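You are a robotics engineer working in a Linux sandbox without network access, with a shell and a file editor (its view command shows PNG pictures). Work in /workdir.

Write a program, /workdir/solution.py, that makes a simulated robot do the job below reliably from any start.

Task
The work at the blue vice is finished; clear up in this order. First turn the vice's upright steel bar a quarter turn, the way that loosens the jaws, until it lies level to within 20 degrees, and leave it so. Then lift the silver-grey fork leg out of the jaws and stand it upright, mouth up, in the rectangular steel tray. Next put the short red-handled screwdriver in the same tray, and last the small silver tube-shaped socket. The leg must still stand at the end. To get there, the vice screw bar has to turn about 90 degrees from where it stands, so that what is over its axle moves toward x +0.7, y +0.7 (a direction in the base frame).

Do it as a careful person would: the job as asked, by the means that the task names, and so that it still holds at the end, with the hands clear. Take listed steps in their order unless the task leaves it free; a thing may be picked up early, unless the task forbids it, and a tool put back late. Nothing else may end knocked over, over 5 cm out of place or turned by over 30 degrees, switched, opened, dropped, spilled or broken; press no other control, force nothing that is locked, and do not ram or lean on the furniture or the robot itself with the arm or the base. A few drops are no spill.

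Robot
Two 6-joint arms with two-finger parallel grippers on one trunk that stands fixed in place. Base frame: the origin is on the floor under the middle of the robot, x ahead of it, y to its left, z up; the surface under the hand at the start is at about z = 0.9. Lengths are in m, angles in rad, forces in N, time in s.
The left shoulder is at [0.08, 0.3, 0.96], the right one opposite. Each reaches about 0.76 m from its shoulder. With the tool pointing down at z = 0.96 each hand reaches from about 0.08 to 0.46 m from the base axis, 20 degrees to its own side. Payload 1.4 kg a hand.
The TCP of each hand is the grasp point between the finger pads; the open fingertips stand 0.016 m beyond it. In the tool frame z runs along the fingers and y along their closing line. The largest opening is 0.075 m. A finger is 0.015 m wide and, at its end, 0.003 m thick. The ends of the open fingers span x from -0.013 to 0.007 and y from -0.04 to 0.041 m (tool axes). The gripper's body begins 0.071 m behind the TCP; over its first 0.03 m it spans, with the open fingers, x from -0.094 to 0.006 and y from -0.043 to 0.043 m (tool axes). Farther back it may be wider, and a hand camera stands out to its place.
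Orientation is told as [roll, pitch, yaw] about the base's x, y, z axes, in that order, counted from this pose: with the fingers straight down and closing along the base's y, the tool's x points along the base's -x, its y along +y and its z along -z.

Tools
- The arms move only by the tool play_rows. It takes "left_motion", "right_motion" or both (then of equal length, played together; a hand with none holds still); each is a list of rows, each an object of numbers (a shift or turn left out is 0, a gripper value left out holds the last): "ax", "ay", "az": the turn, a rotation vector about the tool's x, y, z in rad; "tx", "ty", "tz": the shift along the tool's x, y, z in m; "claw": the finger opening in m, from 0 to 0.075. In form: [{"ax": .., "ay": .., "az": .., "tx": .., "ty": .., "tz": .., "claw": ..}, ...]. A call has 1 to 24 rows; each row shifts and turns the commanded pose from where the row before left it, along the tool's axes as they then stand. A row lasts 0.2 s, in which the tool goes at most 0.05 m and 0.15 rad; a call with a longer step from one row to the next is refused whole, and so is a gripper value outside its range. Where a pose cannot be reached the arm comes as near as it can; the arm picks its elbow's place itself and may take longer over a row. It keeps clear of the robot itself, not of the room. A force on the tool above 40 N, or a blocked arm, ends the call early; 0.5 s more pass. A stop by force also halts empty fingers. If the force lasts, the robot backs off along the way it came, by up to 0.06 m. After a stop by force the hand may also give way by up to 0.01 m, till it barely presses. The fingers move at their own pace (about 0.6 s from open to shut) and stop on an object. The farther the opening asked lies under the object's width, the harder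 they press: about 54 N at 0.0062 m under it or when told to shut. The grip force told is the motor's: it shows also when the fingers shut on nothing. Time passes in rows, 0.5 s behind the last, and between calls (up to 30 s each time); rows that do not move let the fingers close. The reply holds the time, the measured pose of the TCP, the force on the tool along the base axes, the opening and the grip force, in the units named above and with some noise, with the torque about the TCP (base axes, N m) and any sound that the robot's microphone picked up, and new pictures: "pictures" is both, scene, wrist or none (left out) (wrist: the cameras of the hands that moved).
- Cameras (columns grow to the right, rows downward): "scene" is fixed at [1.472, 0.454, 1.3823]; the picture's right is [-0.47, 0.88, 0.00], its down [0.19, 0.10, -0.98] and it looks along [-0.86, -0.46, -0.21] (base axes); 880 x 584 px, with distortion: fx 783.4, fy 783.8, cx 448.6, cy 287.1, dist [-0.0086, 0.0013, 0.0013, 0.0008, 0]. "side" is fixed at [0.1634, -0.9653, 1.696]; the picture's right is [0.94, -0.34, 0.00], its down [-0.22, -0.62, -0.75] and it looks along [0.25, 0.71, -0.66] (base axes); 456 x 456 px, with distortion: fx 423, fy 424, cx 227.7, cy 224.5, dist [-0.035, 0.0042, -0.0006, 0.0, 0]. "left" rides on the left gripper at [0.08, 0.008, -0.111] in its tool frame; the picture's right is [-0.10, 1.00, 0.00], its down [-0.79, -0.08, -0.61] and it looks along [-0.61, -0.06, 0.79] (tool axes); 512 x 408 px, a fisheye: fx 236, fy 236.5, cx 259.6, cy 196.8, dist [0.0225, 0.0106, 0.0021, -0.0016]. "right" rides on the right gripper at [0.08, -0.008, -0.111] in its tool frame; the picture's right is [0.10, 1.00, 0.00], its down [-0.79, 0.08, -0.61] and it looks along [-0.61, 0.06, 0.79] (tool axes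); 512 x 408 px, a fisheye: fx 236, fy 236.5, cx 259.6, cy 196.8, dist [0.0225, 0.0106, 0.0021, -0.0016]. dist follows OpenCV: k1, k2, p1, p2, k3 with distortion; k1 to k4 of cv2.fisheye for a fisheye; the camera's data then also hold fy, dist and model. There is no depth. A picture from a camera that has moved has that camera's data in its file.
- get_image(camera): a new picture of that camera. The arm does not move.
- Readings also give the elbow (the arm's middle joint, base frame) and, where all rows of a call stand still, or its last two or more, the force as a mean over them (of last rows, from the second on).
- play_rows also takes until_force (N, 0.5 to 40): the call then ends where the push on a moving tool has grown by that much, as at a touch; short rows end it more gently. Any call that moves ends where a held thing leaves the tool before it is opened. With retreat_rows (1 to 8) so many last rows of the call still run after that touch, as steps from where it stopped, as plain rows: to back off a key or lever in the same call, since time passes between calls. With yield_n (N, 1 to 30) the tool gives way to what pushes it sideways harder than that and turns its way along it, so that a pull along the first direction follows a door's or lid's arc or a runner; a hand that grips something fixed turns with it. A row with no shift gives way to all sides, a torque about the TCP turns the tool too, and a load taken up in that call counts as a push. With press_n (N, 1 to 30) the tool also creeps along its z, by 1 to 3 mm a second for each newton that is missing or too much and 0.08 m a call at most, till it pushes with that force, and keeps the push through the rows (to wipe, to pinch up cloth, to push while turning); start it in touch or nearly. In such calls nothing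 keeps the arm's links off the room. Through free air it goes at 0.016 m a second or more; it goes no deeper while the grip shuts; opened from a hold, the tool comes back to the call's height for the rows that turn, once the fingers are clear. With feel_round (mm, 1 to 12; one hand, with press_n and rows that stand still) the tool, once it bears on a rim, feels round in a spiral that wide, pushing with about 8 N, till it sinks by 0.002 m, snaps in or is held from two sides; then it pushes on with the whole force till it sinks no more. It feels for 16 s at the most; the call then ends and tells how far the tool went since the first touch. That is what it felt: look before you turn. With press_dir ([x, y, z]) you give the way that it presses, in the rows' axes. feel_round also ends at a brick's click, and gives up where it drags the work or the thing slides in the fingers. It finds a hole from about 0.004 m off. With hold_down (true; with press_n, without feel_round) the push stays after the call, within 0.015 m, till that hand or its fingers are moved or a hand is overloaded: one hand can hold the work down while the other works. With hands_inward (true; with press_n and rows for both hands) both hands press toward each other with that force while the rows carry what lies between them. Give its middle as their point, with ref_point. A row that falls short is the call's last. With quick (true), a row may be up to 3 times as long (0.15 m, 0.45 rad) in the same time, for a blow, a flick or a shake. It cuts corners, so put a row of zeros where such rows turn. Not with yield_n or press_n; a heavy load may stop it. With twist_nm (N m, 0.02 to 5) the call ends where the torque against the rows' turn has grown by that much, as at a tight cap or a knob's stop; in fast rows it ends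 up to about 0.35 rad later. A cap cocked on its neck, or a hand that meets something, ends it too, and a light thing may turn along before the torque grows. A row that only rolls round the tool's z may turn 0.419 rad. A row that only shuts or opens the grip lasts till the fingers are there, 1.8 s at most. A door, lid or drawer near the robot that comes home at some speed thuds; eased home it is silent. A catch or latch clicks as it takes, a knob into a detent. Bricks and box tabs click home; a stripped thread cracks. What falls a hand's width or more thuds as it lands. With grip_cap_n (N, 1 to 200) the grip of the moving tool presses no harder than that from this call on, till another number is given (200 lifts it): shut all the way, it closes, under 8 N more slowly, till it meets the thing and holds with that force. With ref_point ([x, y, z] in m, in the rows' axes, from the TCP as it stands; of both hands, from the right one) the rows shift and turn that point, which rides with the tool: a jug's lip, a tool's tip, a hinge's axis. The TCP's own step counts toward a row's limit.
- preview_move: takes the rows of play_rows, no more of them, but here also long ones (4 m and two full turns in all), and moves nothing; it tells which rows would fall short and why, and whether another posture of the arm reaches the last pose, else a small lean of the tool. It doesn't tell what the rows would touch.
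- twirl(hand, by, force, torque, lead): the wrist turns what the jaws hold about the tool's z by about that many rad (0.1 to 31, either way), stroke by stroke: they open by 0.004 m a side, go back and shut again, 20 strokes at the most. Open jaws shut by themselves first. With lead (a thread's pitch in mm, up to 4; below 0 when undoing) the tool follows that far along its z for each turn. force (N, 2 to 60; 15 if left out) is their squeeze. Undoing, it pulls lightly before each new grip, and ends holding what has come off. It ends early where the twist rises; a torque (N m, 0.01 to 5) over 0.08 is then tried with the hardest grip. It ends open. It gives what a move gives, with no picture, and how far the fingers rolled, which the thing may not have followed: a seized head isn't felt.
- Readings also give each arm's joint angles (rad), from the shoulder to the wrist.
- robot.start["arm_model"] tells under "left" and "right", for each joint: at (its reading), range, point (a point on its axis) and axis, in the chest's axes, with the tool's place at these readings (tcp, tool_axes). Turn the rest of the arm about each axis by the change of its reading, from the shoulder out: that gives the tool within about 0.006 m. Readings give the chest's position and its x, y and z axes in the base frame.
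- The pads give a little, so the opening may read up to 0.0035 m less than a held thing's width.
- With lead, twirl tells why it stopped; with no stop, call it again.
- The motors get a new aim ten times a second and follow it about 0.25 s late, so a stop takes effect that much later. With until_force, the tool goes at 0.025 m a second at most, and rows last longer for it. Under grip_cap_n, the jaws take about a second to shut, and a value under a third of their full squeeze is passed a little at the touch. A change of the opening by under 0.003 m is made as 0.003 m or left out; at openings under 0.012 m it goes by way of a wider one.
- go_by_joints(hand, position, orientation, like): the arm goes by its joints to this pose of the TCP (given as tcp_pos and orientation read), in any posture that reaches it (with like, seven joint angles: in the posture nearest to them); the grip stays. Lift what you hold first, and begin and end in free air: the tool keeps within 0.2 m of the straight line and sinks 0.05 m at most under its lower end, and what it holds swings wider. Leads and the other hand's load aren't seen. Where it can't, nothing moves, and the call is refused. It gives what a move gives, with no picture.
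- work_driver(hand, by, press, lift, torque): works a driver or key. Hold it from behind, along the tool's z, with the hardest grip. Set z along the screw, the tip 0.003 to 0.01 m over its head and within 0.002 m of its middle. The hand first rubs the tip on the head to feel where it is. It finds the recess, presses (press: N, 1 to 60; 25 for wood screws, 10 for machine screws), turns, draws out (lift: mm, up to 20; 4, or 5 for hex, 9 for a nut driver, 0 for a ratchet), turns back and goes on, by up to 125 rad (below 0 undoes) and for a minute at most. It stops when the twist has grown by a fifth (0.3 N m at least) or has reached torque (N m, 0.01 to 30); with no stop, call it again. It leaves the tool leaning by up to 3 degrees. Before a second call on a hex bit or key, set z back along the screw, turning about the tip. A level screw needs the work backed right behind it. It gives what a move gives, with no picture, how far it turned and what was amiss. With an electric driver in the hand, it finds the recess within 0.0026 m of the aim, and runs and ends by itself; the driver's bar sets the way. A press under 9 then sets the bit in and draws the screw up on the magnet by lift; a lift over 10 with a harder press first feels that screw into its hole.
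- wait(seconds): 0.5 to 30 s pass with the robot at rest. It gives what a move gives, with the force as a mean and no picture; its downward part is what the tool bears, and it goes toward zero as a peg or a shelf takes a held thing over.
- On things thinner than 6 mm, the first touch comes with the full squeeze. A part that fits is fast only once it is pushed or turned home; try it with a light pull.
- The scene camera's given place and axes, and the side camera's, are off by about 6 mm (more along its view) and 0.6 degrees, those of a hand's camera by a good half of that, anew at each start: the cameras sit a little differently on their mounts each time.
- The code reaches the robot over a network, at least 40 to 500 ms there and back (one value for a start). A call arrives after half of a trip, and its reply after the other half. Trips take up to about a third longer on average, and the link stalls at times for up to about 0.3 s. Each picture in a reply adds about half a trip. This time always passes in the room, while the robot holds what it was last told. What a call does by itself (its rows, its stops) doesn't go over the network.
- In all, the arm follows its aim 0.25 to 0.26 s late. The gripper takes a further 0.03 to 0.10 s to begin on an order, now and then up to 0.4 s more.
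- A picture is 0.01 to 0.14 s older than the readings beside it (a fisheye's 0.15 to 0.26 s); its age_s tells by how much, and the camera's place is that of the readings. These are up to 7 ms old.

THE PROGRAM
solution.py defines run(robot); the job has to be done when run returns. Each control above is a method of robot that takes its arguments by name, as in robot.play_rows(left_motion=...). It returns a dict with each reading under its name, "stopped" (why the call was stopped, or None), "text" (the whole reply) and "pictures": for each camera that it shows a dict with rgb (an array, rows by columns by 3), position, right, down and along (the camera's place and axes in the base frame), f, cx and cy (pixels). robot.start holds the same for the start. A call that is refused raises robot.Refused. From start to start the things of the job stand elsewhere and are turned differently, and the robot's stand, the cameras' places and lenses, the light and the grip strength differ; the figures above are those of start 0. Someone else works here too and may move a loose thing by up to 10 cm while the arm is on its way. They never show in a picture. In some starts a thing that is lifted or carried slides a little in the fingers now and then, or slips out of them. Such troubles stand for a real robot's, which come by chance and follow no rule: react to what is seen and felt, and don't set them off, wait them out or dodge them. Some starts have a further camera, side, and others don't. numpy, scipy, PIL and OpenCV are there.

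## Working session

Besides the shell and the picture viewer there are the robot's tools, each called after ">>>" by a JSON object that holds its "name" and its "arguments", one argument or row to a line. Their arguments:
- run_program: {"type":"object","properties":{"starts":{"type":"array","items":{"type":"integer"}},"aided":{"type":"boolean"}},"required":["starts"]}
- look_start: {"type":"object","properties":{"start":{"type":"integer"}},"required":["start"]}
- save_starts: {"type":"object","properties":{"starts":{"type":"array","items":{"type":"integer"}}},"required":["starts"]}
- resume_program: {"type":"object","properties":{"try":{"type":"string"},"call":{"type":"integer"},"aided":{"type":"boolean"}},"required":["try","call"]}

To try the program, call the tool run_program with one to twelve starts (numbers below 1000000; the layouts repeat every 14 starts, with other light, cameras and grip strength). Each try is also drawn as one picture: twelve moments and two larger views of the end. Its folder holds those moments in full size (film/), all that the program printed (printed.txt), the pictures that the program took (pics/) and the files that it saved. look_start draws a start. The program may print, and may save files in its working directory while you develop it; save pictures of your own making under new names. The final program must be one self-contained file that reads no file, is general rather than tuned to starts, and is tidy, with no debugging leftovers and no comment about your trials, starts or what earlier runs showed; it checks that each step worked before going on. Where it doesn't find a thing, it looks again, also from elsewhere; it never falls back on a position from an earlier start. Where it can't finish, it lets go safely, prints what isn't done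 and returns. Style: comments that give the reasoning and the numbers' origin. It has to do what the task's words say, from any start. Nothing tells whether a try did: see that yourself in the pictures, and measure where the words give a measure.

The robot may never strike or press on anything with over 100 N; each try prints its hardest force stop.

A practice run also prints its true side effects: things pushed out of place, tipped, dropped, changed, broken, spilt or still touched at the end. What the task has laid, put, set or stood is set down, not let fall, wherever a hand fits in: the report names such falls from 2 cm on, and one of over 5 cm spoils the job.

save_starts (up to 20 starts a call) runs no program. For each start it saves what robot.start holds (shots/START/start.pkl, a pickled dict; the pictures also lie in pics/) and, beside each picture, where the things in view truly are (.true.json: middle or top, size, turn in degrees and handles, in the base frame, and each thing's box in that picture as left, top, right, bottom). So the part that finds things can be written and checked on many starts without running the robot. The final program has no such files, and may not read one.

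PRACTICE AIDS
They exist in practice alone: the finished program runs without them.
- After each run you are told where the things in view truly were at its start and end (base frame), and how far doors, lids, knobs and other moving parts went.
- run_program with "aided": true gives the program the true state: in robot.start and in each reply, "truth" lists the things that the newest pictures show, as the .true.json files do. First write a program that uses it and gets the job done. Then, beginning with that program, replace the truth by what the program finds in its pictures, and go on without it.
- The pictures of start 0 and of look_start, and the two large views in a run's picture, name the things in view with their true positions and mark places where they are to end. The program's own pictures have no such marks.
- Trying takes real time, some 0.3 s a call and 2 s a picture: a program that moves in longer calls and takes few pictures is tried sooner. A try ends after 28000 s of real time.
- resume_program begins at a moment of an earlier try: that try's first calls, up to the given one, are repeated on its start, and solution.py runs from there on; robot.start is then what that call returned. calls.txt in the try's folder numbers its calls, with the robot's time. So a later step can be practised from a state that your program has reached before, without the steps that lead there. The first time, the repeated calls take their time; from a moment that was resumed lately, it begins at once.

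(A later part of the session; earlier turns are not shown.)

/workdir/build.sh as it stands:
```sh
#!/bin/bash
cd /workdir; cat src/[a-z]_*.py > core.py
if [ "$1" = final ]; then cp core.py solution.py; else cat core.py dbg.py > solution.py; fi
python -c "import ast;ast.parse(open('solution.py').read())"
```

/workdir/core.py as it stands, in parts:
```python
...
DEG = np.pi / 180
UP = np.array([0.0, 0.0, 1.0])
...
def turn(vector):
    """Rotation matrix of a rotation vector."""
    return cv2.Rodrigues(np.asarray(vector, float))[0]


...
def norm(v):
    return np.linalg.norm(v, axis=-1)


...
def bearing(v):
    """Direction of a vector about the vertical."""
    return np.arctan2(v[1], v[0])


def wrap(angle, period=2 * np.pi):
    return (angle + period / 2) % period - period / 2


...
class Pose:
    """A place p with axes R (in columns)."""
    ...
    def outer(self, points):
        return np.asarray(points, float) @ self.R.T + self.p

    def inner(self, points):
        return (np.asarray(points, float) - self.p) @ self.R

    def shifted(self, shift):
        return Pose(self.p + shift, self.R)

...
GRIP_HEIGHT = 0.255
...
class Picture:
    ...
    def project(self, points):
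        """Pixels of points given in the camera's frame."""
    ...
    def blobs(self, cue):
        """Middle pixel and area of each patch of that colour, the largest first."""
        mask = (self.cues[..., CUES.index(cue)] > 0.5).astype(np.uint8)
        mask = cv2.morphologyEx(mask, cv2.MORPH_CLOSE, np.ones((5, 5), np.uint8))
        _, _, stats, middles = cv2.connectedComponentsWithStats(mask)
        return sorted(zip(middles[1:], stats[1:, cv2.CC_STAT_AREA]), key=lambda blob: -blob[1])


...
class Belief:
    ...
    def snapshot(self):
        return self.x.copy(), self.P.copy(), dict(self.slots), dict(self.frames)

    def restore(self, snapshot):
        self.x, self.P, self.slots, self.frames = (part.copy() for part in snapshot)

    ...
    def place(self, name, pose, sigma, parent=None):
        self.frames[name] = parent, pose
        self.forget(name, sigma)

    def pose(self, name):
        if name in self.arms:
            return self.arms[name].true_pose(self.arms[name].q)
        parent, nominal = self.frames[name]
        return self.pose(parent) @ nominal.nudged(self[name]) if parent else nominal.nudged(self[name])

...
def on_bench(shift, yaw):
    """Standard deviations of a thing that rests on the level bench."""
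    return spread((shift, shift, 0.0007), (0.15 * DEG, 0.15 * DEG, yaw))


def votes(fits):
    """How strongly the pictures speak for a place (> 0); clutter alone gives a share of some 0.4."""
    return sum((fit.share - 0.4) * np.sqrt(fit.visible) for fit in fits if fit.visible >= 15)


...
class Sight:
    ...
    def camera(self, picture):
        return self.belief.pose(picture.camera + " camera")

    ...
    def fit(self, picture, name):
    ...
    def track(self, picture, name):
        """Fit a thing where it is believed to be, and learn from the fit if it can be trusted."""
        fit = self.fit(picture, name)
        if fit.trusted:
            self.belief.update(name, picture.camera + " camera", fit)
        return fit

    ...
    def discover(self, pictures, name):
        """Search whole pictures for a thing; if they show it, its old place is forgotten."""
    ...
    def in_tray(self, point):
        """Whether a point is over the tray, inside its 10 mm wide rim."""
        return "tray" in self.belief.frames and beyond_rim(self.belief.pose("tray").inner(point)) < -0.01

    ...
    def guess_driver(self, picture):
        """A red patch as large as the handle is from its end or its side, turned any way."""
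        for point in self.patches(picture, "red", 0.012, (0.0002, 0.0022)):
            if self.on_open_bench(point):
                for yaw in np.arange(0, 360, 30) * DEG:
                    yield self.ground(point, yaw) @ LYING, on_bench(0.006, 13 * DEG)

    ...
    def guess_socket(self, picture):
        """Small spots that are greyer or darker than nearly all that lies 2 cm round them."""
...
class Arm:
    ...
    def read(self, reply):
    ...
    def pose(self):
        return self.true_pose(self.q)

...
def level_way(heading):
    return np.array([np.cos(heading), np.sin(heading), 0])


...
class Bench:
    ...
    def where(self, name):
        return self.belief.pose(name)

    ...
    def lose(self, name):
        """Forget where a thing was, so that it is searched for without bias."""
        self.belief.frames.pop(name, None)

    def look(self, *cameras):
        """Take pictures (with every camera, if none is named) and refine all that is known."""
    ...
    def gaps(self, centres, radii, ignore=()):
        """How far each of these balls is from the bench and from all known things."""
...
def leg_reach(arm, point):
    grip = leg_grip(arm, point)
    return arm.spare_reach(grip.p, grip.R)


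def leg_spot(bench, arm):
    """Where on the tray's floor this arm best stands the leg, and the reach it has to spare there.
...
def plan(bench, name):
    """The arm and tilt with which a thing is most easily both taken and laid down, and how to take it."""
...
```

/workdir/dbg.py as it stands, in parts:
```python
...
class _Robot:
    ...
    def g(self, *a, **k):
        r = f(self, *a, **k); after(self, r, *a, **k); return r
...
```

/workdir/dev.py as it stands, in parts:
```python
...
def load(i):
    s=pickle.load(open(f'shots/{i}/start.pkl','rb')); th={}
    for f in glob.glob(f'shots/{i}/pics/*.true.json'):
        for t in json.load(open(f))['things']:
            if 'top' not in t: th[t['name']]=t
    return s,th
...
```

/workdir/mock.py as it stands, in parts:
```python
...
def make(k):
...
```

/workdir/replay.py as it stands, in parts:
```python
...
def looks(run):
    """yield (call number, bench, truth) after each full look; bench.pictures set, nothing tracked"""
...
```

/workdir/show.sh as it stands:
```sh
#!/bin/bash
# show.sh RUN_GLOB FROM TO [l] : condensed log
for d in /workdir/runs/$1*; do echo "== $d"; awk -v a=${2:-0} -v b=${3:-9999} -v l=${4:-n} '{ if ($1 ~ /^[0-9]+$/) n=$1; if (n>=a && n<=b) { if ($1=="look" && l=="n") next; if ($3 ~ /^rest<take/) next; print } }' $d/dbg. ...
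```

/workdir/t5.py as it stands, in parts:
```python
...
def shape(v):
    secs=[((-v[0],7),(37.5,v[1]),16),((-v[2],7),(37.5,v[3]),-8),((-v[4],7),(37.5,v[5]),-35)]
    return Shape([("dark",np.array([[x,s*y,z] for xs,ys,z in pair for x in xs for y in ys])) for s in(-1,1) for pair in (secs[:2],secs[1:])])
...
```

```bash
cd /workdir && ./build.sh && cat > t18.py <<'E'
# how often is a moved small thing without a plan?
exec(open('mock.py').read())
rng=np.random.default_rng(int(sys.argv[1])); name=sys.argv[2]; reps=int(sys.argv[3]); anyyaw=len(sys.argv)>4
bad=0;tot=0
for k in range(14):
    rb,job=make(k); b=job.belief; R=job.arms[1]
    arm=max(job.arms,key=lambda a:leg_spot(job,a)[1] if leg_reach(a,job.where('leg').p+.09*UP)>0 else -1)
    b.place('leg',Pose(leg_spot(job,arm)[0]+GRIP_HEIGHT*UP),on_bench(.001,.01))
    if name=='socket': job.lose('screwdriver')
    p0=job.where(name); o=[]
    rad=lambda p:(norm((p.p-R.foot)[:2])*1000, wrap(p.yaw-bearing(p.p-R.foot))/DEG)
    for r in range(reps):
        for _ in range(100):
            p=p0.shifted(rng.uniform(.05,.1)*level_way(rng.uniform(0,2*np.pi)))
            p=Pose(p.p,turn([0,0,rng.uniform(-.5,.5)*(7 if anyyaw else 1)*(name!='socket')])@p.R)
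            pts=p.outer([[0,0,0],[.07*(name=='screwdriver'),0,0]])
            if job.where('vice').inner(pts)[:,0].min()>.03 and job.gaps(pts,.015,(name,'bench')).min()>0 and not job.sight.in_tray(p.p): break
        b.place(name,p,on_bench(.001,.01)); tot+=1
        if plan(job,name) is None: bad+=1; o.append('%.0f/%.0f'%rad(p))
    print(k,'base %.0f/%.0f'%rad(p0),' '.join(o),flush=True)
print(bad,tot)
E
time python t18.py 0 screwdriver 15 & python t18.py 0 socket 15; wait; python -c "
import pickle
s=pickle.load(open('shots/0/start.pkl','rb'))
import pprint; pprint.pprint(s['arm_model']['right'])"
```

```text
0 base 342/-53 
0 base 442/-48 
1 base 566/126 
1 base 599/-24 684/-15 689/-49 688/5
2 base 407/145 
3 base 611/20 684/22 696/25 690/21
2 base 345/28 
4 base 503/-105 
3 base 628/-60 685/-75 693/-84 692/-45 703/-44 680/-43 721/-43 625/-89
4 base 481/-45 
5 base 458/174 
5 base 571/166 
6 base 481/102 
6 base 587/129 647/99 667/118
7 base 606/134 686/127 690/140
7 base 476/-176 
8 base 630/1 689/12 677/18 703/-19
8 base 628/-50 678/-47 673/-53
9 base 550/27 
9 base 425/-60 
10 base 561/-44 
10 base 472/-82 
11 base 511/-57 
12 base 615/107 674/124 674/82 639/96 651/94 689/88 705/120 684/106 711/81 642/104
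11 base 526/-179 
13 base 583/31 
26 210
12 base 598/120 693/123
13 base 495/156 
6 210
{'at': [-0.63163, 0.02374, 0.0, 1.58424, 1.52856, 1.58022, -0.62605],
 'axis': [[0.0, 0.0, 1.0],
          [0.5904, 0.8071, 0.0],
          [0.0, 0.0, 0.0],
          [0.5904, 0.8071, 0.0],
          [0.5904, 0.8071, 0.0],
          [-0.8071, 0.5904, -0.005],
          [-0.0015, -0.0105, -0.9999]],
 'point': [[0.06, -0.3, -0.0409],
           [0.0762, -0.3118, 0.0],
           [0.0762, -0.3118, 0.0],
           [0.0812, -0.3155, 0.2639],
           [0.2806, -0.4614, 0.3148],
           [0.3128, -0.4849, 0.241],
           [0.2809, -0.462, 0.2055]],
 'range': [[-2.58309, 3.01942],
           [-1.53589, 2.05949],
           [0.0, 0.0],
           [0.03491, 3.05433],
           [-1.53589, 1.53589],
           [0.03491, 3.10669],
           [-2.05949, 2.05949]],
 'slides': [False, False, False, False, False, False, False],
 'tcp': [0.2367, -0.4631, 0.0745],
 'tool_axes': [[-1.0, 0.0055, 0.0014],
               [0.0054, 0.9999, -0.0105],
               [-0.0015, -0.0105, -0.9999]]}
real	1m57.337s
user	1m54.545s
sys	0m1.953s
```

```bash
cd /workdir && cat > t19.py <<'E'
# true height of held things at the look over the tray, and TCP height after lift
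import glob,re,sys,numpy as np
for d in sorted(sum((glob.glob('runs/%s*'%a) for a in sys.argv[1:]),[])):
    L=open(d+'/dbg.txt').read().split('\n'); o=[]; g=None; last=''
    for l in L:
        m=re.match(r'\s*(\d+) (\w) (\S+) n\d+ true \((.*?)\) lag \((.*?)\)',l)
        if m:
            fn=m[3]; tcp=np.array(eval(m[4]),float)
            if fn=='grip<take': g=tcp; o.append('|')
            if fn.startswith('lift') and g is not None: o.append('L%.0f'%(tcp[2]-g[2]))
            if fn.startswith('carry<') and g is not None: o.append('C%.0f'%(tcp[2]-g[2]))
            if fn.startswith('grip<let_go'): g=None
        if 'TRUTH' in l and g is not None:
            for nm,v in re.findall(r'(\w+) \((.*?)\)',l):
                v=eval('['+v+']')
                if nm in('screwdriver','socket') and v[2]>925: o.append('%s%d/t%d'%(nm[:2],v[2]-(912 if nm[1]=='c' else 916),v[4]))
    print(d[5:],' '.join(o))
E
python t19.py 014 018; ./show.sh 018_start34 44 70
```

```text
014_start1 | L38 C54 sc52/t1 | L41 C54 C55 so54/t1 so54/t1 so54/t1
014_start10 | L39 C54 C55 sc53/t1 | L42 C57 so53/t1
014_start11 | L39 C54 C56 sc55/t22 | L39 C52 C55 so54/t1 so55/t1
014_start13 | L42 | L43 | L40 C58 C57 sc52/t22 | L42 C54 C56 so50/t2
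014_start14 | L45 C52 C53 sc55/t3 | L47 C54 so55/t1
014_start15 | L38 C55 sc54/t4 | L40 C54 C54 so53/t1
014_start16 | L44 C51 C52 sc54/t2 | L44 C49 C52 so59/t0
014_start17 | L36 C55 C53 sc52/t22 | L43 C57 so56/t1
014_start18 | L41 C55 C57 sc54/t1 | L41 C57 C56 so55/t1
014_start19 | L37 C47 C54 sc53/t23 | L42 C57 C59 so57/t0
014_start2 | L47 C53 C54 sc55/t1 | L45 C51 C53 so56/t2
014_start9 | L40 C52 sc49/t0 sc50/t0 | L43 C57 C58 so55/t2 so55/t1
018_start28 | L50 C56 | L51 C48 so32/t2
018_start29 | L42 C52 sc51/t1 | L43 C54 C53 so52/t0
018_start30 | L37 | L52 C53 C53 sc54/t23 sc54/t23 | L49 C49 C50 so49/t0
018_start31 | L59 C48 C52 sc50/t23 | L37 C44 so44/t1
018_start33 | L41 C51 C53 sc52/t1 | L5 L46 C54 C50 so50/t1
018_start34 
018_start35 | L40 C52 C52 sc54/t22 | L5 L49 C54 C54 so52/t1 so52/t1
018_start36 | L41 C53 C54 sc51/t1 | L39 C54 C54 so51/t1
018_start39 | L44 C50 C51 sc48/t7 | L44 C52 C52 so50/t1
018_start40 | L37 C52 C52 sc52/t15 sc52/t15 | L43 C54 C53 so54/t0
== /workdir/runs/018_start34
 44 l travel<watch n3 true (239,233,1102) lag (-1,-2,-2) [0.  0.1 0. ] w74.7 el1.79  
 45 r travel<take n13 true (567,-197,999) lag (2,-1,-3) [-0.3 -0.3 -0.9] w75.0 el1.20  
      EST vice (478,268,901) y-0 t0.1; leg (693,128,1066) y-12 t0.0; tray (624,82,915) y99 t0.2; scre (624,-212,912) y137 t0.0; sock (540,-277,916) up; bar 81
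 49 r take<fetch n7 true (604,-214,956) lag (4,-1,-2) [0.1 0.1 0.1] w75.0 el1.20  
 50 r settle<take n3 true (607,-214,955) lag (4,-2,-3) [0.  0.2 0.2] w75.0 el1.19  
      TRUTH screwdriver (681, -155, 911, 107.0, 22)
      EST vice (478,268,901) y-0 t0.1; leg (693,128,1067) y-13 t0.0; tray (624,82,915) y99 t0.2; scre (624,-212,912) y137 t0.0; sock (540,-277,916) up; bar 82
      discover screwdriver ['scene', 'left', 'right'] False vice (478,268,901) y-0 t0.1; leg (693,128,1067) y-13 t0.0; tray (624,82,915) y99 t0.2; scre (624,-212,912) y137 t0.0; sock (540,-277,916) up; bar 82
 54 r take<fetch n7 true (572,-196,991) lag (-3,-1,5) [ 0.1 -0.2 -0.3] w75.0 el1.23  
 55 r travel<watch n13 true (252,-278,1101) lag (-3,0,-0) [-0.1  0.6  0.3] w75.0 el1.79  
      EST vice (478,268,901) y-0 t0.1; leg (693,128,1067) y-13 t0.0; tray (624,82,915) y99 t0.2; scre (624,-213,912) y137 t0.0; sock (540,-277,916) up; bar 82
      discover screwdriver ['scene', 'left', 'right'] False vice (478,268,901) y-0 t0.1; leg (693,128,1067) y-13 t0.0; tray (624,82,915) y99 t0.2; scre (624,-213,912) y137 t0.0; sock (540,-277,916) up; bar 82
 59 l travel<find n4 true (246,263,1101) lag (-0,-1,-2) [0.2 0.2 0.3] w74.7 el1.80  
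 60 r travel<find n5 true (247,-337,1100) lag (-1,-1,0) [ 0.2  0.1 -0.5] w75.0 el1.79  
      EST vice (478,268,901) y-0 t0.1; leg (692,128,1067) y-13 t0.1; tray (625,81,915) y99 t0.2; scre (624,-213,912) y137 t0.0; sock (540,-277,916) up; bar 82
      discover screwdriver ['scene', 'left', 'right'] True vice (478,268,901) y-0 t0.1; leg (692,128,1067) y-13 t0.1; tray (624,81,915) y99 t0.2; scre (678,-160,912) y111 t0.0; sock (540,-277,916) up; bar 82
 64 l travel<stow n4 true (235,228,1102) lag (-0,-2,-2) [0.5 0.1 0. ] w74.7 el1.80  
 65 r travel<stow n4 true (236,-374,1100) lag (-2,-0,0) [-0.1 -0.2 -0.3] w75.0 el1.80  
      EST vice (478,268,901) y-0 t0.1; leg (692,128,1067) y-13 t0.1; tray (625,82,914) y99 t0.3; sock (540,-277,916) up; bar 82
      discover screwdriver ['scene', 'left', 'right'] True vice (478,268,901) y-0 t0.1; leg (692,128,1067) y-13 t0.1; tray (624,82,914) y99 t0.3; scre (681,-158,912) y103 t0.0; sock (539,-277,916) up; bar 82
 69 l travel<_run_code n6 true (249,300,1100) lag (1,-0,-1) [0.2 0.  0.4] w74.7 el1.80  
 70 r travel<_run_code n6 true (250,-301,1101) lag (-0,1,-1) [0.  0.1 0.5] w75.0 el1.80  
END cpu 30 vice (478,268,901) y-0 t0.1; leg (692,128,1067) y-13 t0.1; tray (624,82,914) y99 t0.3; scre (681,-158,912) y103 t0.0; sock (539,-277,916) up; bar 82
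```

```bash
cd /workdir && cp -r src tmp/src_v3 && ls runs/018_start34/*.jpg | tail -14; ./show.sh 018_start34 52 62 l | cut -c1-170; cat t15.py; cat replay.py
```

```text
runs/018_start34/v048_right.jpg
runs/018_start34/v048_scene.jpg
runs/018_start34/v053_left.jpg
runs/018_start34/v053_right.jpg
runs/018_start34/v053_scene.jpg
runs/018_start34/v058_left.jpg
runs/018_start34/v058_right.jpg
runs/018_start34/v058_scene.jpg
runs/018_start34/v063_left.jpg
runs/018_start34/v063_right.jpg
runs/018_start34/v063_scene.jpg
runs/018_start34/v068_left.jpg
runs/018_start34/v068_right.jpg
runs/018_start34/v068_scene.jpg
== /workdir/runs/018_start34
      look scene vice 0.64/84 d0.3 | leg* 0.53/109 d2.5 | tray* 0.24/54 d0.5 | scre* 0.04/80 d0.1 | sock 0.73/97 d0.4
      look left vice 0.72/135 d0.2 | bar 0.84/86 d0.7 | leg 0.87/101 d0.3 | tray 0.83/70 d0.5 | scre* 0.08/26 d0.1 | sock* 0.89/18 d0.3
      look right tray* 0.71/17 d6.0 | scre* 0.02/81 d0.2 | sock 0.88/194 d2.3
      EST vice (478,268,901) y-0 t0.1; leg (693,128,1067) y-13 t0.0; tray (624,82,915) y99 t0.2; scre (624,-212,912) y137 t0.0; sock (540,-277,916) up; bar 82
      discover screwdriver ['scene', 'left', 'right'] False vice (478,268,901) y-0 t0.1; leg (693,128,1067) y-13 t0.0; tray (624,82,915) y99 t0.2; scre (624,-212,912) y13
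 54 r take<fetch n7 true (572,-196,991) lag (-3,-1,5) [ 0.1 -0.2 -0.3] w75.0 el1.23  
 55 r travel<watch n13 true (252,-278,1101) lag (-3,0,-0) [-0.1  0.6  0.3] w75.0 el1.79  
      look scene vice 0.74/156 d0.4 | bar 0.81/31 d0.1 | leg* 0.51/111 d2.6 | tray* 0.38/89 d1.3 | scre* 0.00/82 d0.0 | sock 0.73/97 d0.5
      look left vice 0.73/133 d0.2 | bar 0.85/88 d0.6 | leg 0.88/101 d0.2 | tray 0.84/70 d0.4 | scre* 0.00/15 d0.7 | sock 0.65/34 d0.2
      look right vice 0.66/160 d3.4 | bar 0.60/42 d0.9 | leg 0.72/53 d0.6 | tray 0.81/70 d0.7 | scre* 0.00/66 d0.0 | sock 0.64/59 d0.9
      EST vice (478,268,901) y-0 t0.1; leg (693,128,1067) y-13 t0.0; tray (624,82,915) y99 t0.2; scre (624,-213,912) y137 t0.0; sock (540,-277,916) up; bar 82
      discover screwdriver ['scene', 'left', 'right'] False vice (478,268,901) y-0 t0.1; leg (693,128,1067) y-13 t0.0; tray (624,82,915) y99 t0.2; scre (624,-213,912) y13
 59 l travel<find n4 true (246,263,1101) lag (-0,-1,-2) [0.2 0.2 0.3] w74.7 el1.80  
 60 r travel<find n5 true (247,-337,1100) lag (-1,-1,0) [ 0.2  0.1 -0.5] w75.0 el1.79  
exec(open('replay.py').read())
tiles=[]
for run in sys.argv[1:]:
    for n,b,truth,cams in looks(run):
        b.lose('socket'); b.look(*cams)
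        if 'vice' not in b.belief.frames:
            for nm in('vice','tray','screwdriver'): b.sight.discover(b.pictures,nm)
        t=truth['16 mm socket']
        if t["centre"][2]>.93: continue
        if run[:3]=="014" and n>9: break
        t0=time.time(); ok=b.sight.discover(b.pictures,'socket')
        p=b.where('socket') if ok else None
        fits=[b.sight.fit(q,'socket') for q in b.pictures] if ok else []
        print(run,n,'truth',t['centre'],t['tilt'],t['yaw'],'|',ok and ((p.p-t['centre'])*1000,'up' if p.R[2,0]>.7 else round(p.yaw/DEG)),['%.2f/%d'%(f.share,f.visible) for f in fits],'%.0fs'%(time.time()-t0))
        if t['tilt']>45:
            row=[]
            for q in b.pictures:
                c=q.project(b.sight.camera(q).inner(t['centre'])); 
                im=cv2.getRectSubPix(np.clip(q.rgb,0,255).astype(np.uint8),(60,60),tuple(map(float,np.clip(c,0,900))))
                row.append(cv2.resize(im,(180,180),interpolation=cv2.INTER_CUBIC)[...,::-1])
            tiles.append(np.vstack(row+[row[0]*0]*(4-len(row))))
if tiles: cv2.imwrite('tmp/m.jpg',np.hstack(tiles))
"""replay recorded looks through the current perception"""
import pickle, sys, time
exec(open('/workdir/core.py').read())
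np.set_printoptions(precision=1,suppress=True,linewidth=200)
def unstrip(r):
    r=dict(r); r['pictures']={c:dict(p,rgb=cv2.imdecode(p['rgb'],-1)) for c,p in r['pictures'].items()}; return r
class RB: pass
def looks(run):
    """yield (call number, bench, truth) after each full look; bench.pictures set, nothing tracked"""
    rec=pickle.load(open(f'/workdir/runs/{run}/rec.pkl','rb')); rb=RB(); rb.start=unstrip(rec[0][2]); bench=Bench(rb); pics={}; truth={}
    for n,(name,kw,r) in enumerate(rec[1:],1):
        if name=='play_rows': bench.arms['right_motion' in kw].read(r)
        if r['pictures']:
            for c,p in unstrip(r)['pictures'].items(): pics[c]=Picture(c,p)
            for t in r.get('truth') or []:
                if 'top' not in t: truth[t['name']]=t
            nxt=rec[n+1][2]['pictures'] if n+1<len(rec) else None
            if 'right' in r['pictures'] and 'scene' in pics and not (nxt and 'right' in nxt):
                ps=list(pics.values()); pics={}
                bench.sight.take=lambda c,ps={p.camera:p for p in ps}: bench.sight.register(ps[c])
                yield n,bench,truth,[p.camera for p in ps]
        elif name=='play_rows': pics={}
```

```bash
cd /workdir && python -c "
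import cv2,numpy as np
ims=[cv2.imread('runs/018_start34/v058_%s.jpg'%c) for c in('scene','right')]
ims=[cv2.resize(i,None,fx=600/i.shape[0],fy=600/i.shape[0]) for i in ims]
cv2.imwrite('tmp/m.jpg',np.hstack(ims))"
```

```text
(no output)
```

View /workdir/tmp/m.jpg

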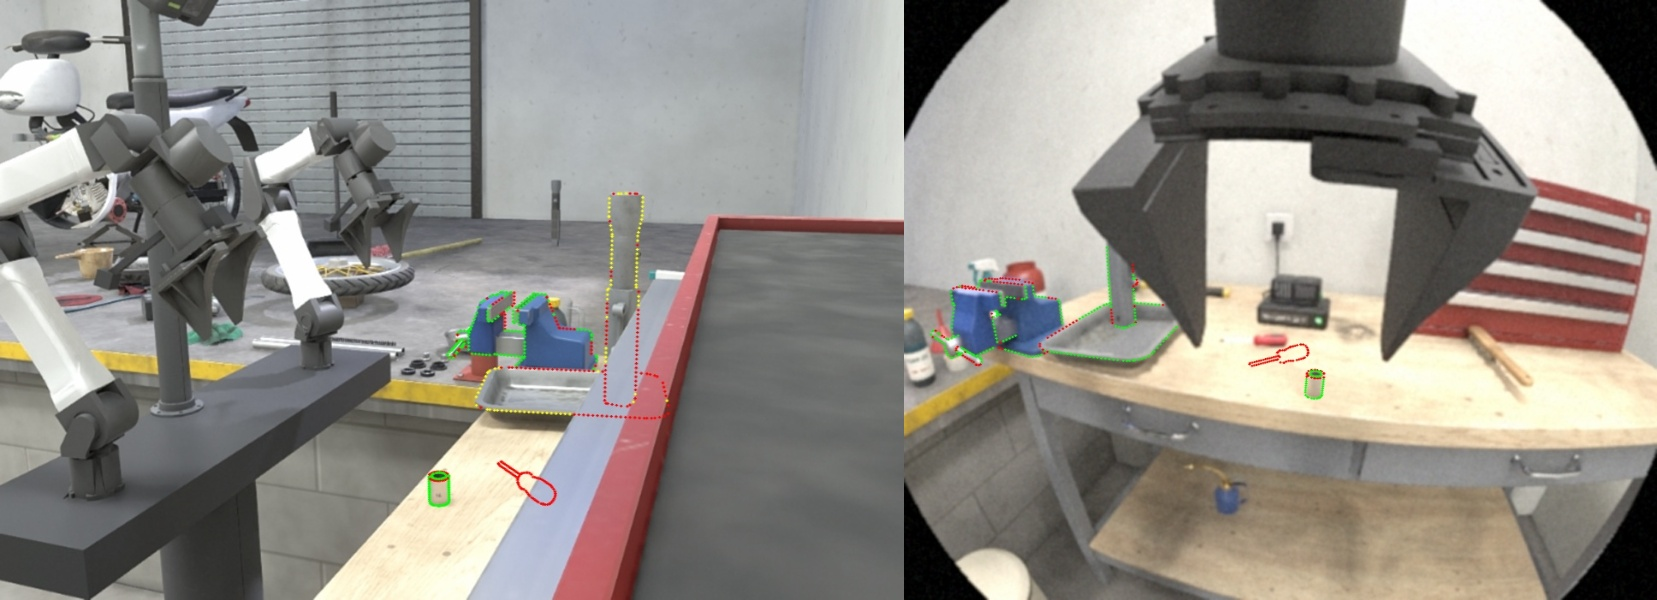

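```bash
cd /workdir && cat > t20.py <<'E'
exec(open('replay.py').read())
for n,b,truth,cams in looks('018_start34'):
    b.look(*cams)
    if 'vice' not in b.belief.frames:
        print({k:(v['centre'],v.get('size'),v.get('yaw')) for k,v in truth.items()})
        for nm in('vice','tray','screwdriver'): b.sight.discover(b.pictures,nm)
    if n in (53,58,63):
        for p in b.pictures:
            before=b.belief.snapshot(); o=[]
            for g in list(b.sight.guess_driver(p)):
                b.belief.place('screwdriver',*g); f=b.sight.fit(p,'screwdriver'); o.append((round(f.share,2),f.count,f.visible,(g[0].p*1000).round(),round(g[0].yaw/DEG),f.trusted)); b.belief.restore(before)
            print(n,p.camera,len(o),sorted(o,key=lambda e:-e[0])[:4])
            print([(px.round(),a) for px,a in p.blobs('red')][:12])
E
python t20.py
```

```text
{'vice screw bar': ([0.389, 0.27, 0.946], None, None), 'fork leg': ([0.481, 0.27, 1.124], [0.049, 0.088, 0.324], 0.0), 'red screwdriver': ([0.623, -0.208, 0.912], [0.11, 0.024, 0.024], 136.0), 'small steel tray': ([0.625, 0.085, 0.916], [0.205, 0.281, 0.033], -81.0), '16 mm socket': ([0.54, -0.272, 0.916], [0.023, 0.023, 0.032], 105.0), 'vice jaw': ([0.464, 0.27, 0.97], None, None)}
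53 scene 0 []
[(array([639., 421.]), np.int32(18036)), (array([101., 145.]), np.int32(136)), (array([ 90., 291.]), np.int32(9)), (array([132., 283.]), np.int32(3)), (array([ 79., 294.]), np.int32(3)), (array([452., 367.]), np.int32(3)), (array([241.,  99.]), np.int32(1)), (array([122., 282.]), np.int32(1)), (array([138., 284.]), np.int32(1))]
53 left 0 []
[(array([472., 167.]), np.int32(816)), (array([130., 230.]), np.int32(426)), (array([454., 127.]), np.int32(276)), (array([212., 260.]), np.int32(231)), (array([379., 206.]), np.int32(79)), (array([131., 247.]), np.int32(59)), (array([110., 260.]), np.int32(13)), (array([112., 248.]), np.int32(11))]
53 right 12 [(np.float64(0.77), np.int64(76), np.int64(99), array([ 704., -183.,  912.]), 150, np.True_), (np.float64(0.58), np.int64(62), np.int64(106), array([ 704., -183.,  912.]), 120, np.True_), (np.float64(0.56), np.int64(68), np.int64(121), array([ 704., -183.,  912.]), 60, np.True_), (np.float64(0.51), np.int64(58), np.int64(113), array([ 704., -183.,  912.]), 90, np.False_)]
[(array([203., 235.]), np.int32(3222)), (array([104., 202.]), np.int32(1848)), (array([320., 162.]), np.int32(1191)), (array([482., 229.]), np.int32(379)), (array([ 85., 234.]), np.int32(248)), (array([ 87., 295.]), np.int32(188)), (array([ 76., 260.]), np.int32(97)), (array([117., 335.]), np.int32(5)), (array([ 60., 252.]), np.int32(2)), (array([220., 265.]), np.int32(2)), (array([ 66., 280.]), np.int32(2)), (array([106., 328.]), np.int32(2))]
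58 scene 0 []
[(array([639., 421.]), np.int32(18006)), (array([467., 357.]), np.int32(472)), (array([134., 284.]), np.int32(12)), (array([ 90., 291.]), np.int32(8)), (array([ 78., 294.]), np.int32(4)), (array([241.,  99.]), np.int32(1)), (array([121., 280.]), np.int32(1)), (array([122., 282.]), np.int32(1)), (array([140., 283.]), np.int32(1))]
58 left 0 []
[(array([472., 167.]), np.int32(816)), (array([134., 229.]), np.int32(500)), (array([454., 127.]), np.int32(275)), (array([212., 260.]), np.int32(230)), (array([126., 247.]), np.int32(84)), (array([379., 206.]), np.int32(77)), (array([119., 287.]), np.int32(52)), (array([110., 273.]), np.int32(21)), (array([111., 261.]), np.int32(12))]
58 right 12 [(np.float64(0.63), np.int64(40), np.int64(63), array([ 689., -185.,  912.]), 120, np.True_), (np.float64(0.58), np.int64(39), np.int64(67), array([ 689., -185.,  912.]), 150, np.True_), (np.float64(0.57), np.int64(37), np.int64(65), array([ 689., -185.,  912.]), 90, np.True_), (np.float64(0.48), np.int64(29), np.int64(61), array([ 689., -185.,  912.]), -60, np.False_)]
[(array([ 89., 184.]), np.int32(2455)), (array([ 69., 209.]), np.int32(889)), (array([ 55., 229.]), np.int32(736)), (array([ 48., 249.]), np.int32(632)), (array([ 45., 271.]), np.int32(598)), (array([428., 221.]), np.int32(213)), (array([262., 176.]), np.int32(123)), (array([485., 183.]), np.int32(45)), (array([489., 171.]), np.int32(41))]
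63 scene 0 []
[(array([639., 421.]), np.int32(18004)), (array([467., 357.]), np.int32(472)), (array([283., 199.]), np.int32(12)), (array([ 90., 291.]), np.int32(7)), (array([ 78., 294.]), np.int32(4)), (array([241.,  99.]), np.int32(1)), (array([202., 150.]), np.int32(1))]
63 left 12 [(np.float64(0.92), np.int64(36), np.int64(39), array([ 694., -189.,  912.]), 90, np.True_), (np.float64(0.79), np.int64(27), np.int64(34), array([ 694., -189.,  912.]), 120, np.True_), (np.float64(0.69), np.int64(20), np.int64(29), array([ 694., -189.,  912.]), -60, np.True_), (np.float64(0.67), np.int64(24), np.int64(36), array([ 694., -189.,  912.]), -90, np.True_)]
[(array([120., 232.]), np.int32(1958)), (array([432., 179.]), np.int32(741)), (array([ 99., 287.]), np.int32(264)), (array([417., 140.]), np.int32(247)), (array([308., 218.]), np.int32(119)), (array([105., 272.]), np.int32(119)), (array([163., 194.]), np.int32(58)), (array([509., 122.]), np.int32(30)), (array([ 68., 268.]), np.int32(11)), (array([ 70., 242.]), np.int32(8)), (array([ 70., 256.]), np.int32(8)), (array([ 77., 243.]), np.int32(1))]
63 right 12 [(np.float64(0.82), np.int64(50), np.int64(61), array([ 689., -185.,  912.]), 120, np.True_), (np.float64(0.78), np.int64(47), np.int64(60), array([ 689., -185.,  912.]), 90, np.True_), (np.float64(0.72), np.int64(46), np.int64(64), array([ 689., -185.,  912.]), 150, np.True_), (np.float64(0.71), np.int64(29), np.int64(41), array([ 689., -185.,  912.]), -60, np.True_)]
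[(array([216., 234.]), np.int32(3055)), (array([122., 199.]), np.int32(756)), (array([502., 208.]), np.int32(208)), (array([104., 222.]), np.int32(169)), (array([412., 224.]), np.int32(135)), (array([337., 177.]), np.int32(125)), (array([ 95., 239.]), np.int32(68))]
```

```bash
cd /workdir && cat > t21.py <<'E'
# all trusted candidates of discover, with per-picture (share, visible), labelled true/false
exec(open('replay.py').read())
import glob
out=[]
runs=sorted(d[5:] for a in sys.argv[2:] for d in glob.glob('runs/%s*'%a))
for run in runs:
    i=0
    for n,b,truth,cams in looks(run):
        b.lose('socket'); b.lose('screwdriver'); b.look(*cams); i+=1
        if 'vice' not in b.belief.frames:
            for nm in('vice','tray'): b.sight.discover(b.pictures,nm)
            b.lose('bar')
        t=truth['fork leg']
        if np.hypot(*(b.where('vice').p-t['centre'])[:2])>.05: b.belief.place('leg',Pose(np.array(t['centre'])+[0,0,GRIP_HEIGHT-.162],turn([0,0,t['yaw']*DEG])),on_bench(.004,.05))
        if not all(a.pose.p[2]>1.06 and a.opening>.07 and norm((a.pose.p-a.foot)[:2])<.33 for a in b.arms) or i in(2,3): continue
        for nm,tn in(('socket','16 mm socket'),('screwdriver','red screwdriver')):
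            s=b.sight; before=b.belief.snapshot(); C=[]
            for p in b.pictures:
                for g in list({'socket':s.guess_socket,'screwdriver':s.guess_driver}[nm](p)):
                    b.belief.place(nm,*g); fits=[s.track(p,nm)]
                    if fits[0].trusted:
                        fits+=[s.track(o,nm) for o in b.pictures if o is not p]
                        w=b.where(nm); err=norm(w.outer([.027*(nm!='socket'),0,0])-truth[tn]['centre'])
                        C.append((err,bool(s.in_tray(w.p)),[(f.picture.camera,float(f.share),int(f.visible)) for f in fits]))
                    b.belief.restore(before)
            out.append((run,n,nm,C))
    pickle.dump(out,open(sys.argv[1],'wb'))
E
(timeout 570 python t21.py tmp/c1.pkl 018 &) ; timeout 570 python t21.py tmp/c2.pkl 014_start1; ls -la tmp/c?.pkl
```

```text
-rw-r--r-- 1 agent agent 81543 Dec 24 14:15 tmp/c1.pkl
-rw-r--r-- 1 agent agent 81166 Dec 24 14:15 tmp/c2.pkl
```

```bash
cd /workdir && cat > t22.py <<'E'
import pickle,numpy as np
D=pickle.load(open('tmp/c1.pkl','rb'))+pickle.load(open('tmp/c2.pkl','rb'))
print(len(D))
for capf,caph in((-9,-9),(-2,-9),(-1.5,-9),(-1,-9),(-.5,-9),(-1.5,-1.5),(-1,-1)):
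  for side in(1,0):
    r={}
    for run,n,nm,C in D:
        sc=lambda F:sum(max((s-.4)*v**.5,capf if c in('scene','side') else caph) for c,s,v in F if v>=15 and(side or c!='side'))
        C=[c for c in C if side or c[2][0][0]!='side']
        T=max([sc(F) for e,t,F in C if e<.012],default=-9); Fa=max([sc(F) for e,t,F in C if e>.06],default=-9); N=max([sc(F) for e,t,F in C if .012<=e<=.06],default=-9)
        k=r.setdefault(nm,dict(ok=0,miss=0,wrong=0,near=0,ghost=0))
        best=max(T,Fa,N)
        k['miss' if best<=0 else 'ok' if T==best else 'wrong' if Fa==best else 'near']+=1; k['ghost']+=Fa>0
    print(capf,caph,side,r)
E
python t22.py
```

```text
166
-9 -9 1 {'socket': {'ok': 62, 'miss': 0, 'wrong': 17, 'near': 4, 'ghost': 68}, 'screwdriver': {'ok': 82, 'miss': 1, 'wrong': 0, 'near': 0, 'ghost': 9}}
-9 -9 0 {'socket': {'ok': 59, 'miss': 1, 'wrong': 19, 'near': 4, 'ghost': 65}, 'screwdriver': {'ok': 81, 'miss': 1, 'wrong': 0, 'near': 1, 'ghost': 8}}
-2 -9 1 {'socket': {'ok': 62, 'miss': 0, 'wrong': 17, 'near': 4, 'ghost': 68}, 'screwdriver': {'ok': 82, 'miss': 1, 'wrong': 0, 'near': 0, 'ghost': 9}}
-2 -9 0 {'socket': {'ok': 59, 'miss': 1, 'wrong': 19, 'near': 4, 'ghost': 65}, 'screwdriver': {'ok': 81, 'miss': 1, 'wrong': 0, 'near': 1, 'ghost': 8}}
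-1.5 -9 1 {'socket': {'ok': 62, 'miss': 0, 'wrong': 17, 'near': 4, 'ghost': 68}, 'screwdriver': {'ok': 83, 'miss': 0, 'wrong': 0, 'near': 0, 'ghost': 9}}
-1.5 -9 0 {'socket': {'ok': 59, 'miss': 1, 'wrong': 19, 'near': 4, 'ghost': 66}, 'screwdriver': {'ok': 82, 'miss': 0, 'wrong': 0, 'near': 1, 'ghost': 8}}
-1 -9 1 {'socket': {'ok': 62, 'miss': 0, 'wrong': 17, 'near': 4, 'ghost': 71}, 'screwdriver': {'ok': 83, 'miss': 0, 'wrong': 0, 'near': 0, 'ghost': 9}}
-1 -9 0 {'socket': {'ok': 59, 'miss': 0, 'wrong': 20, 'near': 4, 'ghost': 68}, 'screwdriver': {'ok': 82, 'miss': 0, 'wrong': 0, 'near': 1, 'ghost': 8}}
-0.5 -9 1 {'socket': {'ok': 61, 'miss': 0, 'wrong': 17, 'near': 5, 'ghost': 71}, 'screwdriver': {'ok': 83, 'miss': 0, 'wrong': 0, 'near': 0, 'ghost': 10}}
-0.5 -9 0 {'socket': {'ok': 59, 'miss': 0, 'wrong': 19, 'near': 5, 'ghost': 69}, 'screwdriver': {'ok': 82, 'miss': 0, 'wrong': 0, 'near': 1, 'ghost': 8}}
-1.5 -1.5 1 {'socket': {'ok': 62, 'miss': 0, 'wrong': 17, 'near': 4, 'ghost': 69}, 'screwdriver': {'ok': 83, 'miss': 0, 'wrong': 0, 'near': 0, 'ghost': 10}}
-1.5 -1.5 0 {'socket': {'ok': 60, 'miss': 0, 'wrong': 19, 'near': 4, 'ghost': 67}, 'screwdriver': {'ok': 82, 'miss': 0, 'wrong': 0, 'near': 1, 'ghost': 8}}
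-1 -1 1 {'socket': {'ok': 62, 'miss': 0, 'wrong': 17, 'near': 4, 'ghost': 73}, 'screwdriver': {'ok': 83, 'miss': 0, 'wrong': 0, 'near': 0, 'ghost': 10}}
-1 -1 0 {'socket': {'ok': 60, 'miss': 0, 'wrong': 19, 'near': 4, 'ghost': 69}, 'screwdriver': {'ok': 82, 'miss': 0, 'wrong': 0, 'near': 1, 'ghost': 8}}
```

```bash
cd /workdir && cat > t23.py <<'E'
import pickle,numpy as np
D=pickle.load(open('tmp/c1.pkl','rb'))+pickle.load(open('tmp/c2.pkl','rb'))
last=None
for run,n,nm,C in D:
    if nm!='socket': continue
    sc=lambda F:sum((s-.4)*v**.5 for c,s,v in F if v>=15)
    T=max([(sc(F),t) for e,t,F in C if e<.012],default=(-9,0)); Fa=max([(sc(F),t,e) for e,t,F in C if e>.06],default=(-9,0,0))
    if run!=last: print('\n'+run,end=' '); last=run
    print('| %d T%.1f%s F%.1f%s(%d)'%(n,T[0],'t'*T[1],Fa[0],'t'*Fa[1],Fa[2]*1000),end=' ')
E
python t23.py
```

```text
018_start28 | 5 T3.2 F0.7(213) | 52 T3.8 F2.2(445) | 67 T4.5 F1.6(442) | 91 T4.1 F1.9(206) | 120 T-9.0 F1.6(386) | 125 T-9.0 F1.9(386) 
018_start29 | 7 T7.9 F1.4(258) | 43 T6.9 F0.8(178) | 72 T6.9 F0.1(215) | 99 T-9.0 F2.3(241) | 104 T4.2t F0.2(218) 
018_start30 | 5 T2.1 F3.5(502) | 56 T-9.0 F2.5(561) | 78 T3.8 F2.0(508) | 106 T0.2 F3.1(188) | 138 T1.9t F3.1(412) | 143 T1.9t F3.0(407) 
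018_start31 | 7 T5.8 F3.6(194) | 43 T5.5 F-1.6(175) | 58 T5.5 F3.0(155) | 87 T5.2 F-2.6(161) | 116 T4.3t F0.4t(113) | 121 T2.6t F1.3t(112) 
018_start33 | 7 T7.6 F3.1(121) | 44 T6.2 F0.3(123) | 73 T5.9 F0.1t(289) | 102 T5.8t F0.6t(93) | 107 T3.9t F-0.4t(94) 
018_start34 | 7 T7.2 F1.7(270) | 43 T7.1 F1.4(441) | 58 T6.3 F0.1(257) | 63 T5.7 F-3.6t(358) | 68 T7.4 F-9.0(0) 
018_start35 | 7 T7.4 F2.0(307) | 44 T5.3 F2.9(305) | 73 T7.1 F1.8(303) | 103 T-9.0 F1.2t(71) | 108 T-9.0 F1.2t(75) 
018_start36 | 7 T4.6 F4.8(192) | 43 T2.4 F2.2t(479) | 73 T2.1 F2.4t(482) | 104 T-9.0 F2.2t(96) | 109 T0.8t F2.3t(96) 
018_start39 | 7 T4.7 F3.2(242) | 43 T4.6 F1.1(232) | 72 T4.6 F1.3(231) | 86 T4.6 F0.4(244) | 114 T-9.0 F1.3t(83) | 119 T5.8t F1.1(571) 
018_start40 | 7 T4.7 F-2.1(572) | 43 T3.8 F-1.0(565) | 76 T3.9 F-1.0t(262) | 106 T1.5t F3.1t(74) | 111 T1.9t F2.7t(74) 
014_start1 | 8 T7.8 F-2.0t(350) | 48 T6.8 F-3.0t(371) | 119 T2.8t F0.9(297) 
014_start10 | 8 T9.4 F-0.5(312) | 47 T6.2 F2.5(254) | 118 T0.5t F2.5(452) 
014_start11 | 8 T7.1 F2.2(250) | 49 T7.9 F-0.1(233) | 137 T5.1t F0.1t(183) 
014_start13 | 8 T10.7 F7.0(106) | 48 T9.9 F2.8(102) | 186 T1.5t F1.2(369) 
014_start14 | 6 T8.1 F2.7(439) | 59 T7.2 F1.8(441) 
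014_start15 | 8 T9.2 F3.9(223) | 48 T9.2 F-0.6(424) | 118 T3.1t F-0.9t(119) 
014_start16 | 6 T5.9 F3.3(512) | 65 T6.4 F1.3(191) | 134 T4.0t F3.8(340) 
014_start17 | 8 T8.7 F2.6(206) | 50 T4.8 F0.9t(300) | 121 T-9.0 F1.4t(110) 
014_start18 | 8 T9.6 F3.4(415) | 48 T9.0 F2.6t(344) | 135 T3.6t F1.4t(96) 
014_start19 | 8 T11.8 F3.0(297) | 48 T10.3 F1.4(288) | 132 T6.5t F-1.1t(167) 
```

```bash
cd /workdir && grep -h "discover socket" runs/018_start30/dbg.txt runs/018_start36/dbg.txt | sed 's/vice.*scre/scre/' ; grep -h -m2 "TRUTH" runs/018_start30/dbg.txt runs/018_start36/dbg.txt; cat > t24.py <<'E'
# crops of best true and best false socket candidates at the first look
exec(open('replay.py').read())
import glob
runs=sorted(d[5:] for a in sys.argv[2:] for d in glob.glob('runs/%s*'%a)); cols=[]
for run in runs:
    for n,b,truth,cams in looks(run):
        b.look(*[c for c in cams if c!='side'])
        for nm in('vice','tray','screwdriver'): b.sight.discover(b.pictures,nm)
        s=b.sight; before=b.belief.snapshot(); C=[]; nm='socket'
        for p in b.pictures:
            for g in list(s.guess_socket(p)):
                b.belief.place(nm,*g); fits=[s.track(p,nm)]
                if fits[0].trusted:
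                    fits+=[s.track(o,nm) for o in b.pictures if o is not p]
                    w=b.where(nm); C.append((votes(fits),norm(w.p-truth['16 mm socket']['centre']),w,fits))
                b.belief.restore(before)
        for sel in(lambda e:e<.012,lambda e:e>.03):
            c=max([c for c in C if sel(c[1])],key=lambda c:c[0],default=None)
            if c is None: print(run,'none'); continue
            print(run,'%.1f'%c[0],(b.where('vice').inner(c[2].p)*1000).round(),'up' if c[2].R[2,0]>.7 else 'ly',['%s %.2f/%d'%(f.picture.camera,f.share,f.visible) for f in c[3]])
            col=[]
            for q in b.pictures:
                px=q.project(s.camera(q).inner(c[2].p))
                im=cv2.getRectSubPix(np.clip(q.rgb,0,255).astype(np.uint8),(50,50),tuple(map(float,np.clip(px,0,900))))
                col.append(cv2.resize(im,(150,150),interpolation=cv2.INTER_CUBIC)[...,::-1])
            cols.append(np.vstack(col))
        break
h=len(cols)//2
cv2.imwrite(sys.argv[1],np.vstack([np.hstack(cols[:h]),np.hstack(cols[h:2*h])]))
E
python t24.py tmp/m.jpg 018
```

```text
      discover socket ['scene', 'left', 'right'] True scre (324,-563,912) y-18 t0.0; sock (169,-691,916) up; bar 0
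      discover socket ['scene', 'left', 'right'] True scre (713,-259,912) y5 t0.0; sock (673,-414,916) up; bar 0
      TRUTH bar (0.0,); leg (496, -114, 1124, -45.0, 0); screwdriver (319, -563, 912, -19.0, 0); tray (486, -392, 916, 28.0, 0); socket (163, -694, 916, 70.0, 0)
      TRUTH bar (78.59999999999991,); leg (495, -113, 1124, -45.0, 0)
      TRUTH bar (0.0,); leg (531, 220, 1124, 0.0, 0); screwdriver (716, -257, 912, 5.0, 0); tray (683, 17, 916, -86.0, 0); socket (677, -415, 916, -61.0, 0)
      TRUTH bar (85.0,); leg (530, 220, 1124, 0.0, 0)
018_start28 3.3 [ 117. -476.   15.] up ['scene 0.70/57', 'left 0.00/0', 'right 0.51/76']
018_start28 2.5 [ 317. -523.   11.] ly ['right 0.70/40', 'scene 0.52/29', 'left 0.00/0']
018_start29 8.1 [ 144. -651.   16.] up ['right 0.80/50', 'scene 0.78/92', 'left 0.69/29']
018_start29 1.0 [  44. -211.   16.] ly ['left 0.67/39', 'scene 0.42/45', 'right 0.23/26']
018_start30 2.2 [ 177. -640.   16.] up ['scene 0.70/54', 'left 0.00/0', 'right 0.00/0']
018_start30 2.1 [ 496. -254.   12.] ly ['scene 0.59/44', 'left 0.60/15', 'right 0.41/32']
018_start31 5.8 [ 134. -461.   16.] up ['right 0.69/48', 'scene 0.75/73', 'left 0.56/27']
018_start31 -2.2 [   6. -579.   12.] ly ['scene 0.55/58', 'left 0.06/36', 'right 0.22/50']
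018_start33 7.8 [  38. -593.   16.] up ['scene 0.80/95', 'left 0.69/32', 'right 0.69/59']
018_start33 2.7 [ 151. -603.   12.] ly ['scene 0.53/75', 'left 0.65/20', 'right 0.48/27']
018_start34 6.7 [  63. -544.   15.] up ['right 0.64/56', 'scene 0.73/97', 'left 0.69/32']
018_start34 0.9 [ 329. -521.   11.] ly ['right 0.69/29', 'scene 0.14/100', 'left 0.84/19']
018_start35 7.9 [  47. -672.   16.] up ['right 0.79/58', 'scene 0.72/116', 'left 0.67/30']
018_start35 3.3 [ 325. -521.   12.] ly ['right 0.69/29', 'scene 0.52/66', 'left 0.55/29']
018_start36 4.8 [ 155. -631.   16.] up ['scene 0.82/56', 'left 0.73/26', 'right 0.00/6']
018_start36 2.2 [ 316. -520.   12.] ly ['right 0.82/28', 'scene 0.32/60', 'left 0.52/29']
018_start39 6.5 [ 144. -682.   16.] up ['scene 0.74/93', 'left 0.70/30', 'right 0.75/20']
018_start39 2.9 [ 324. -518.   12.] ly ['right 0.80/30', 'scene 0.27/79', 'left 0.84/19']
018_start40 4.8 [ 114. -674.   15.] up ['scene 0.59/94', 'left 0.63/27', 'right 0.67/48']
018_start40 -2.1 [ 123. -107.   12.] ly ['scene 0.54/37', 'left 0.00/32', 'right 0.25/20']
```

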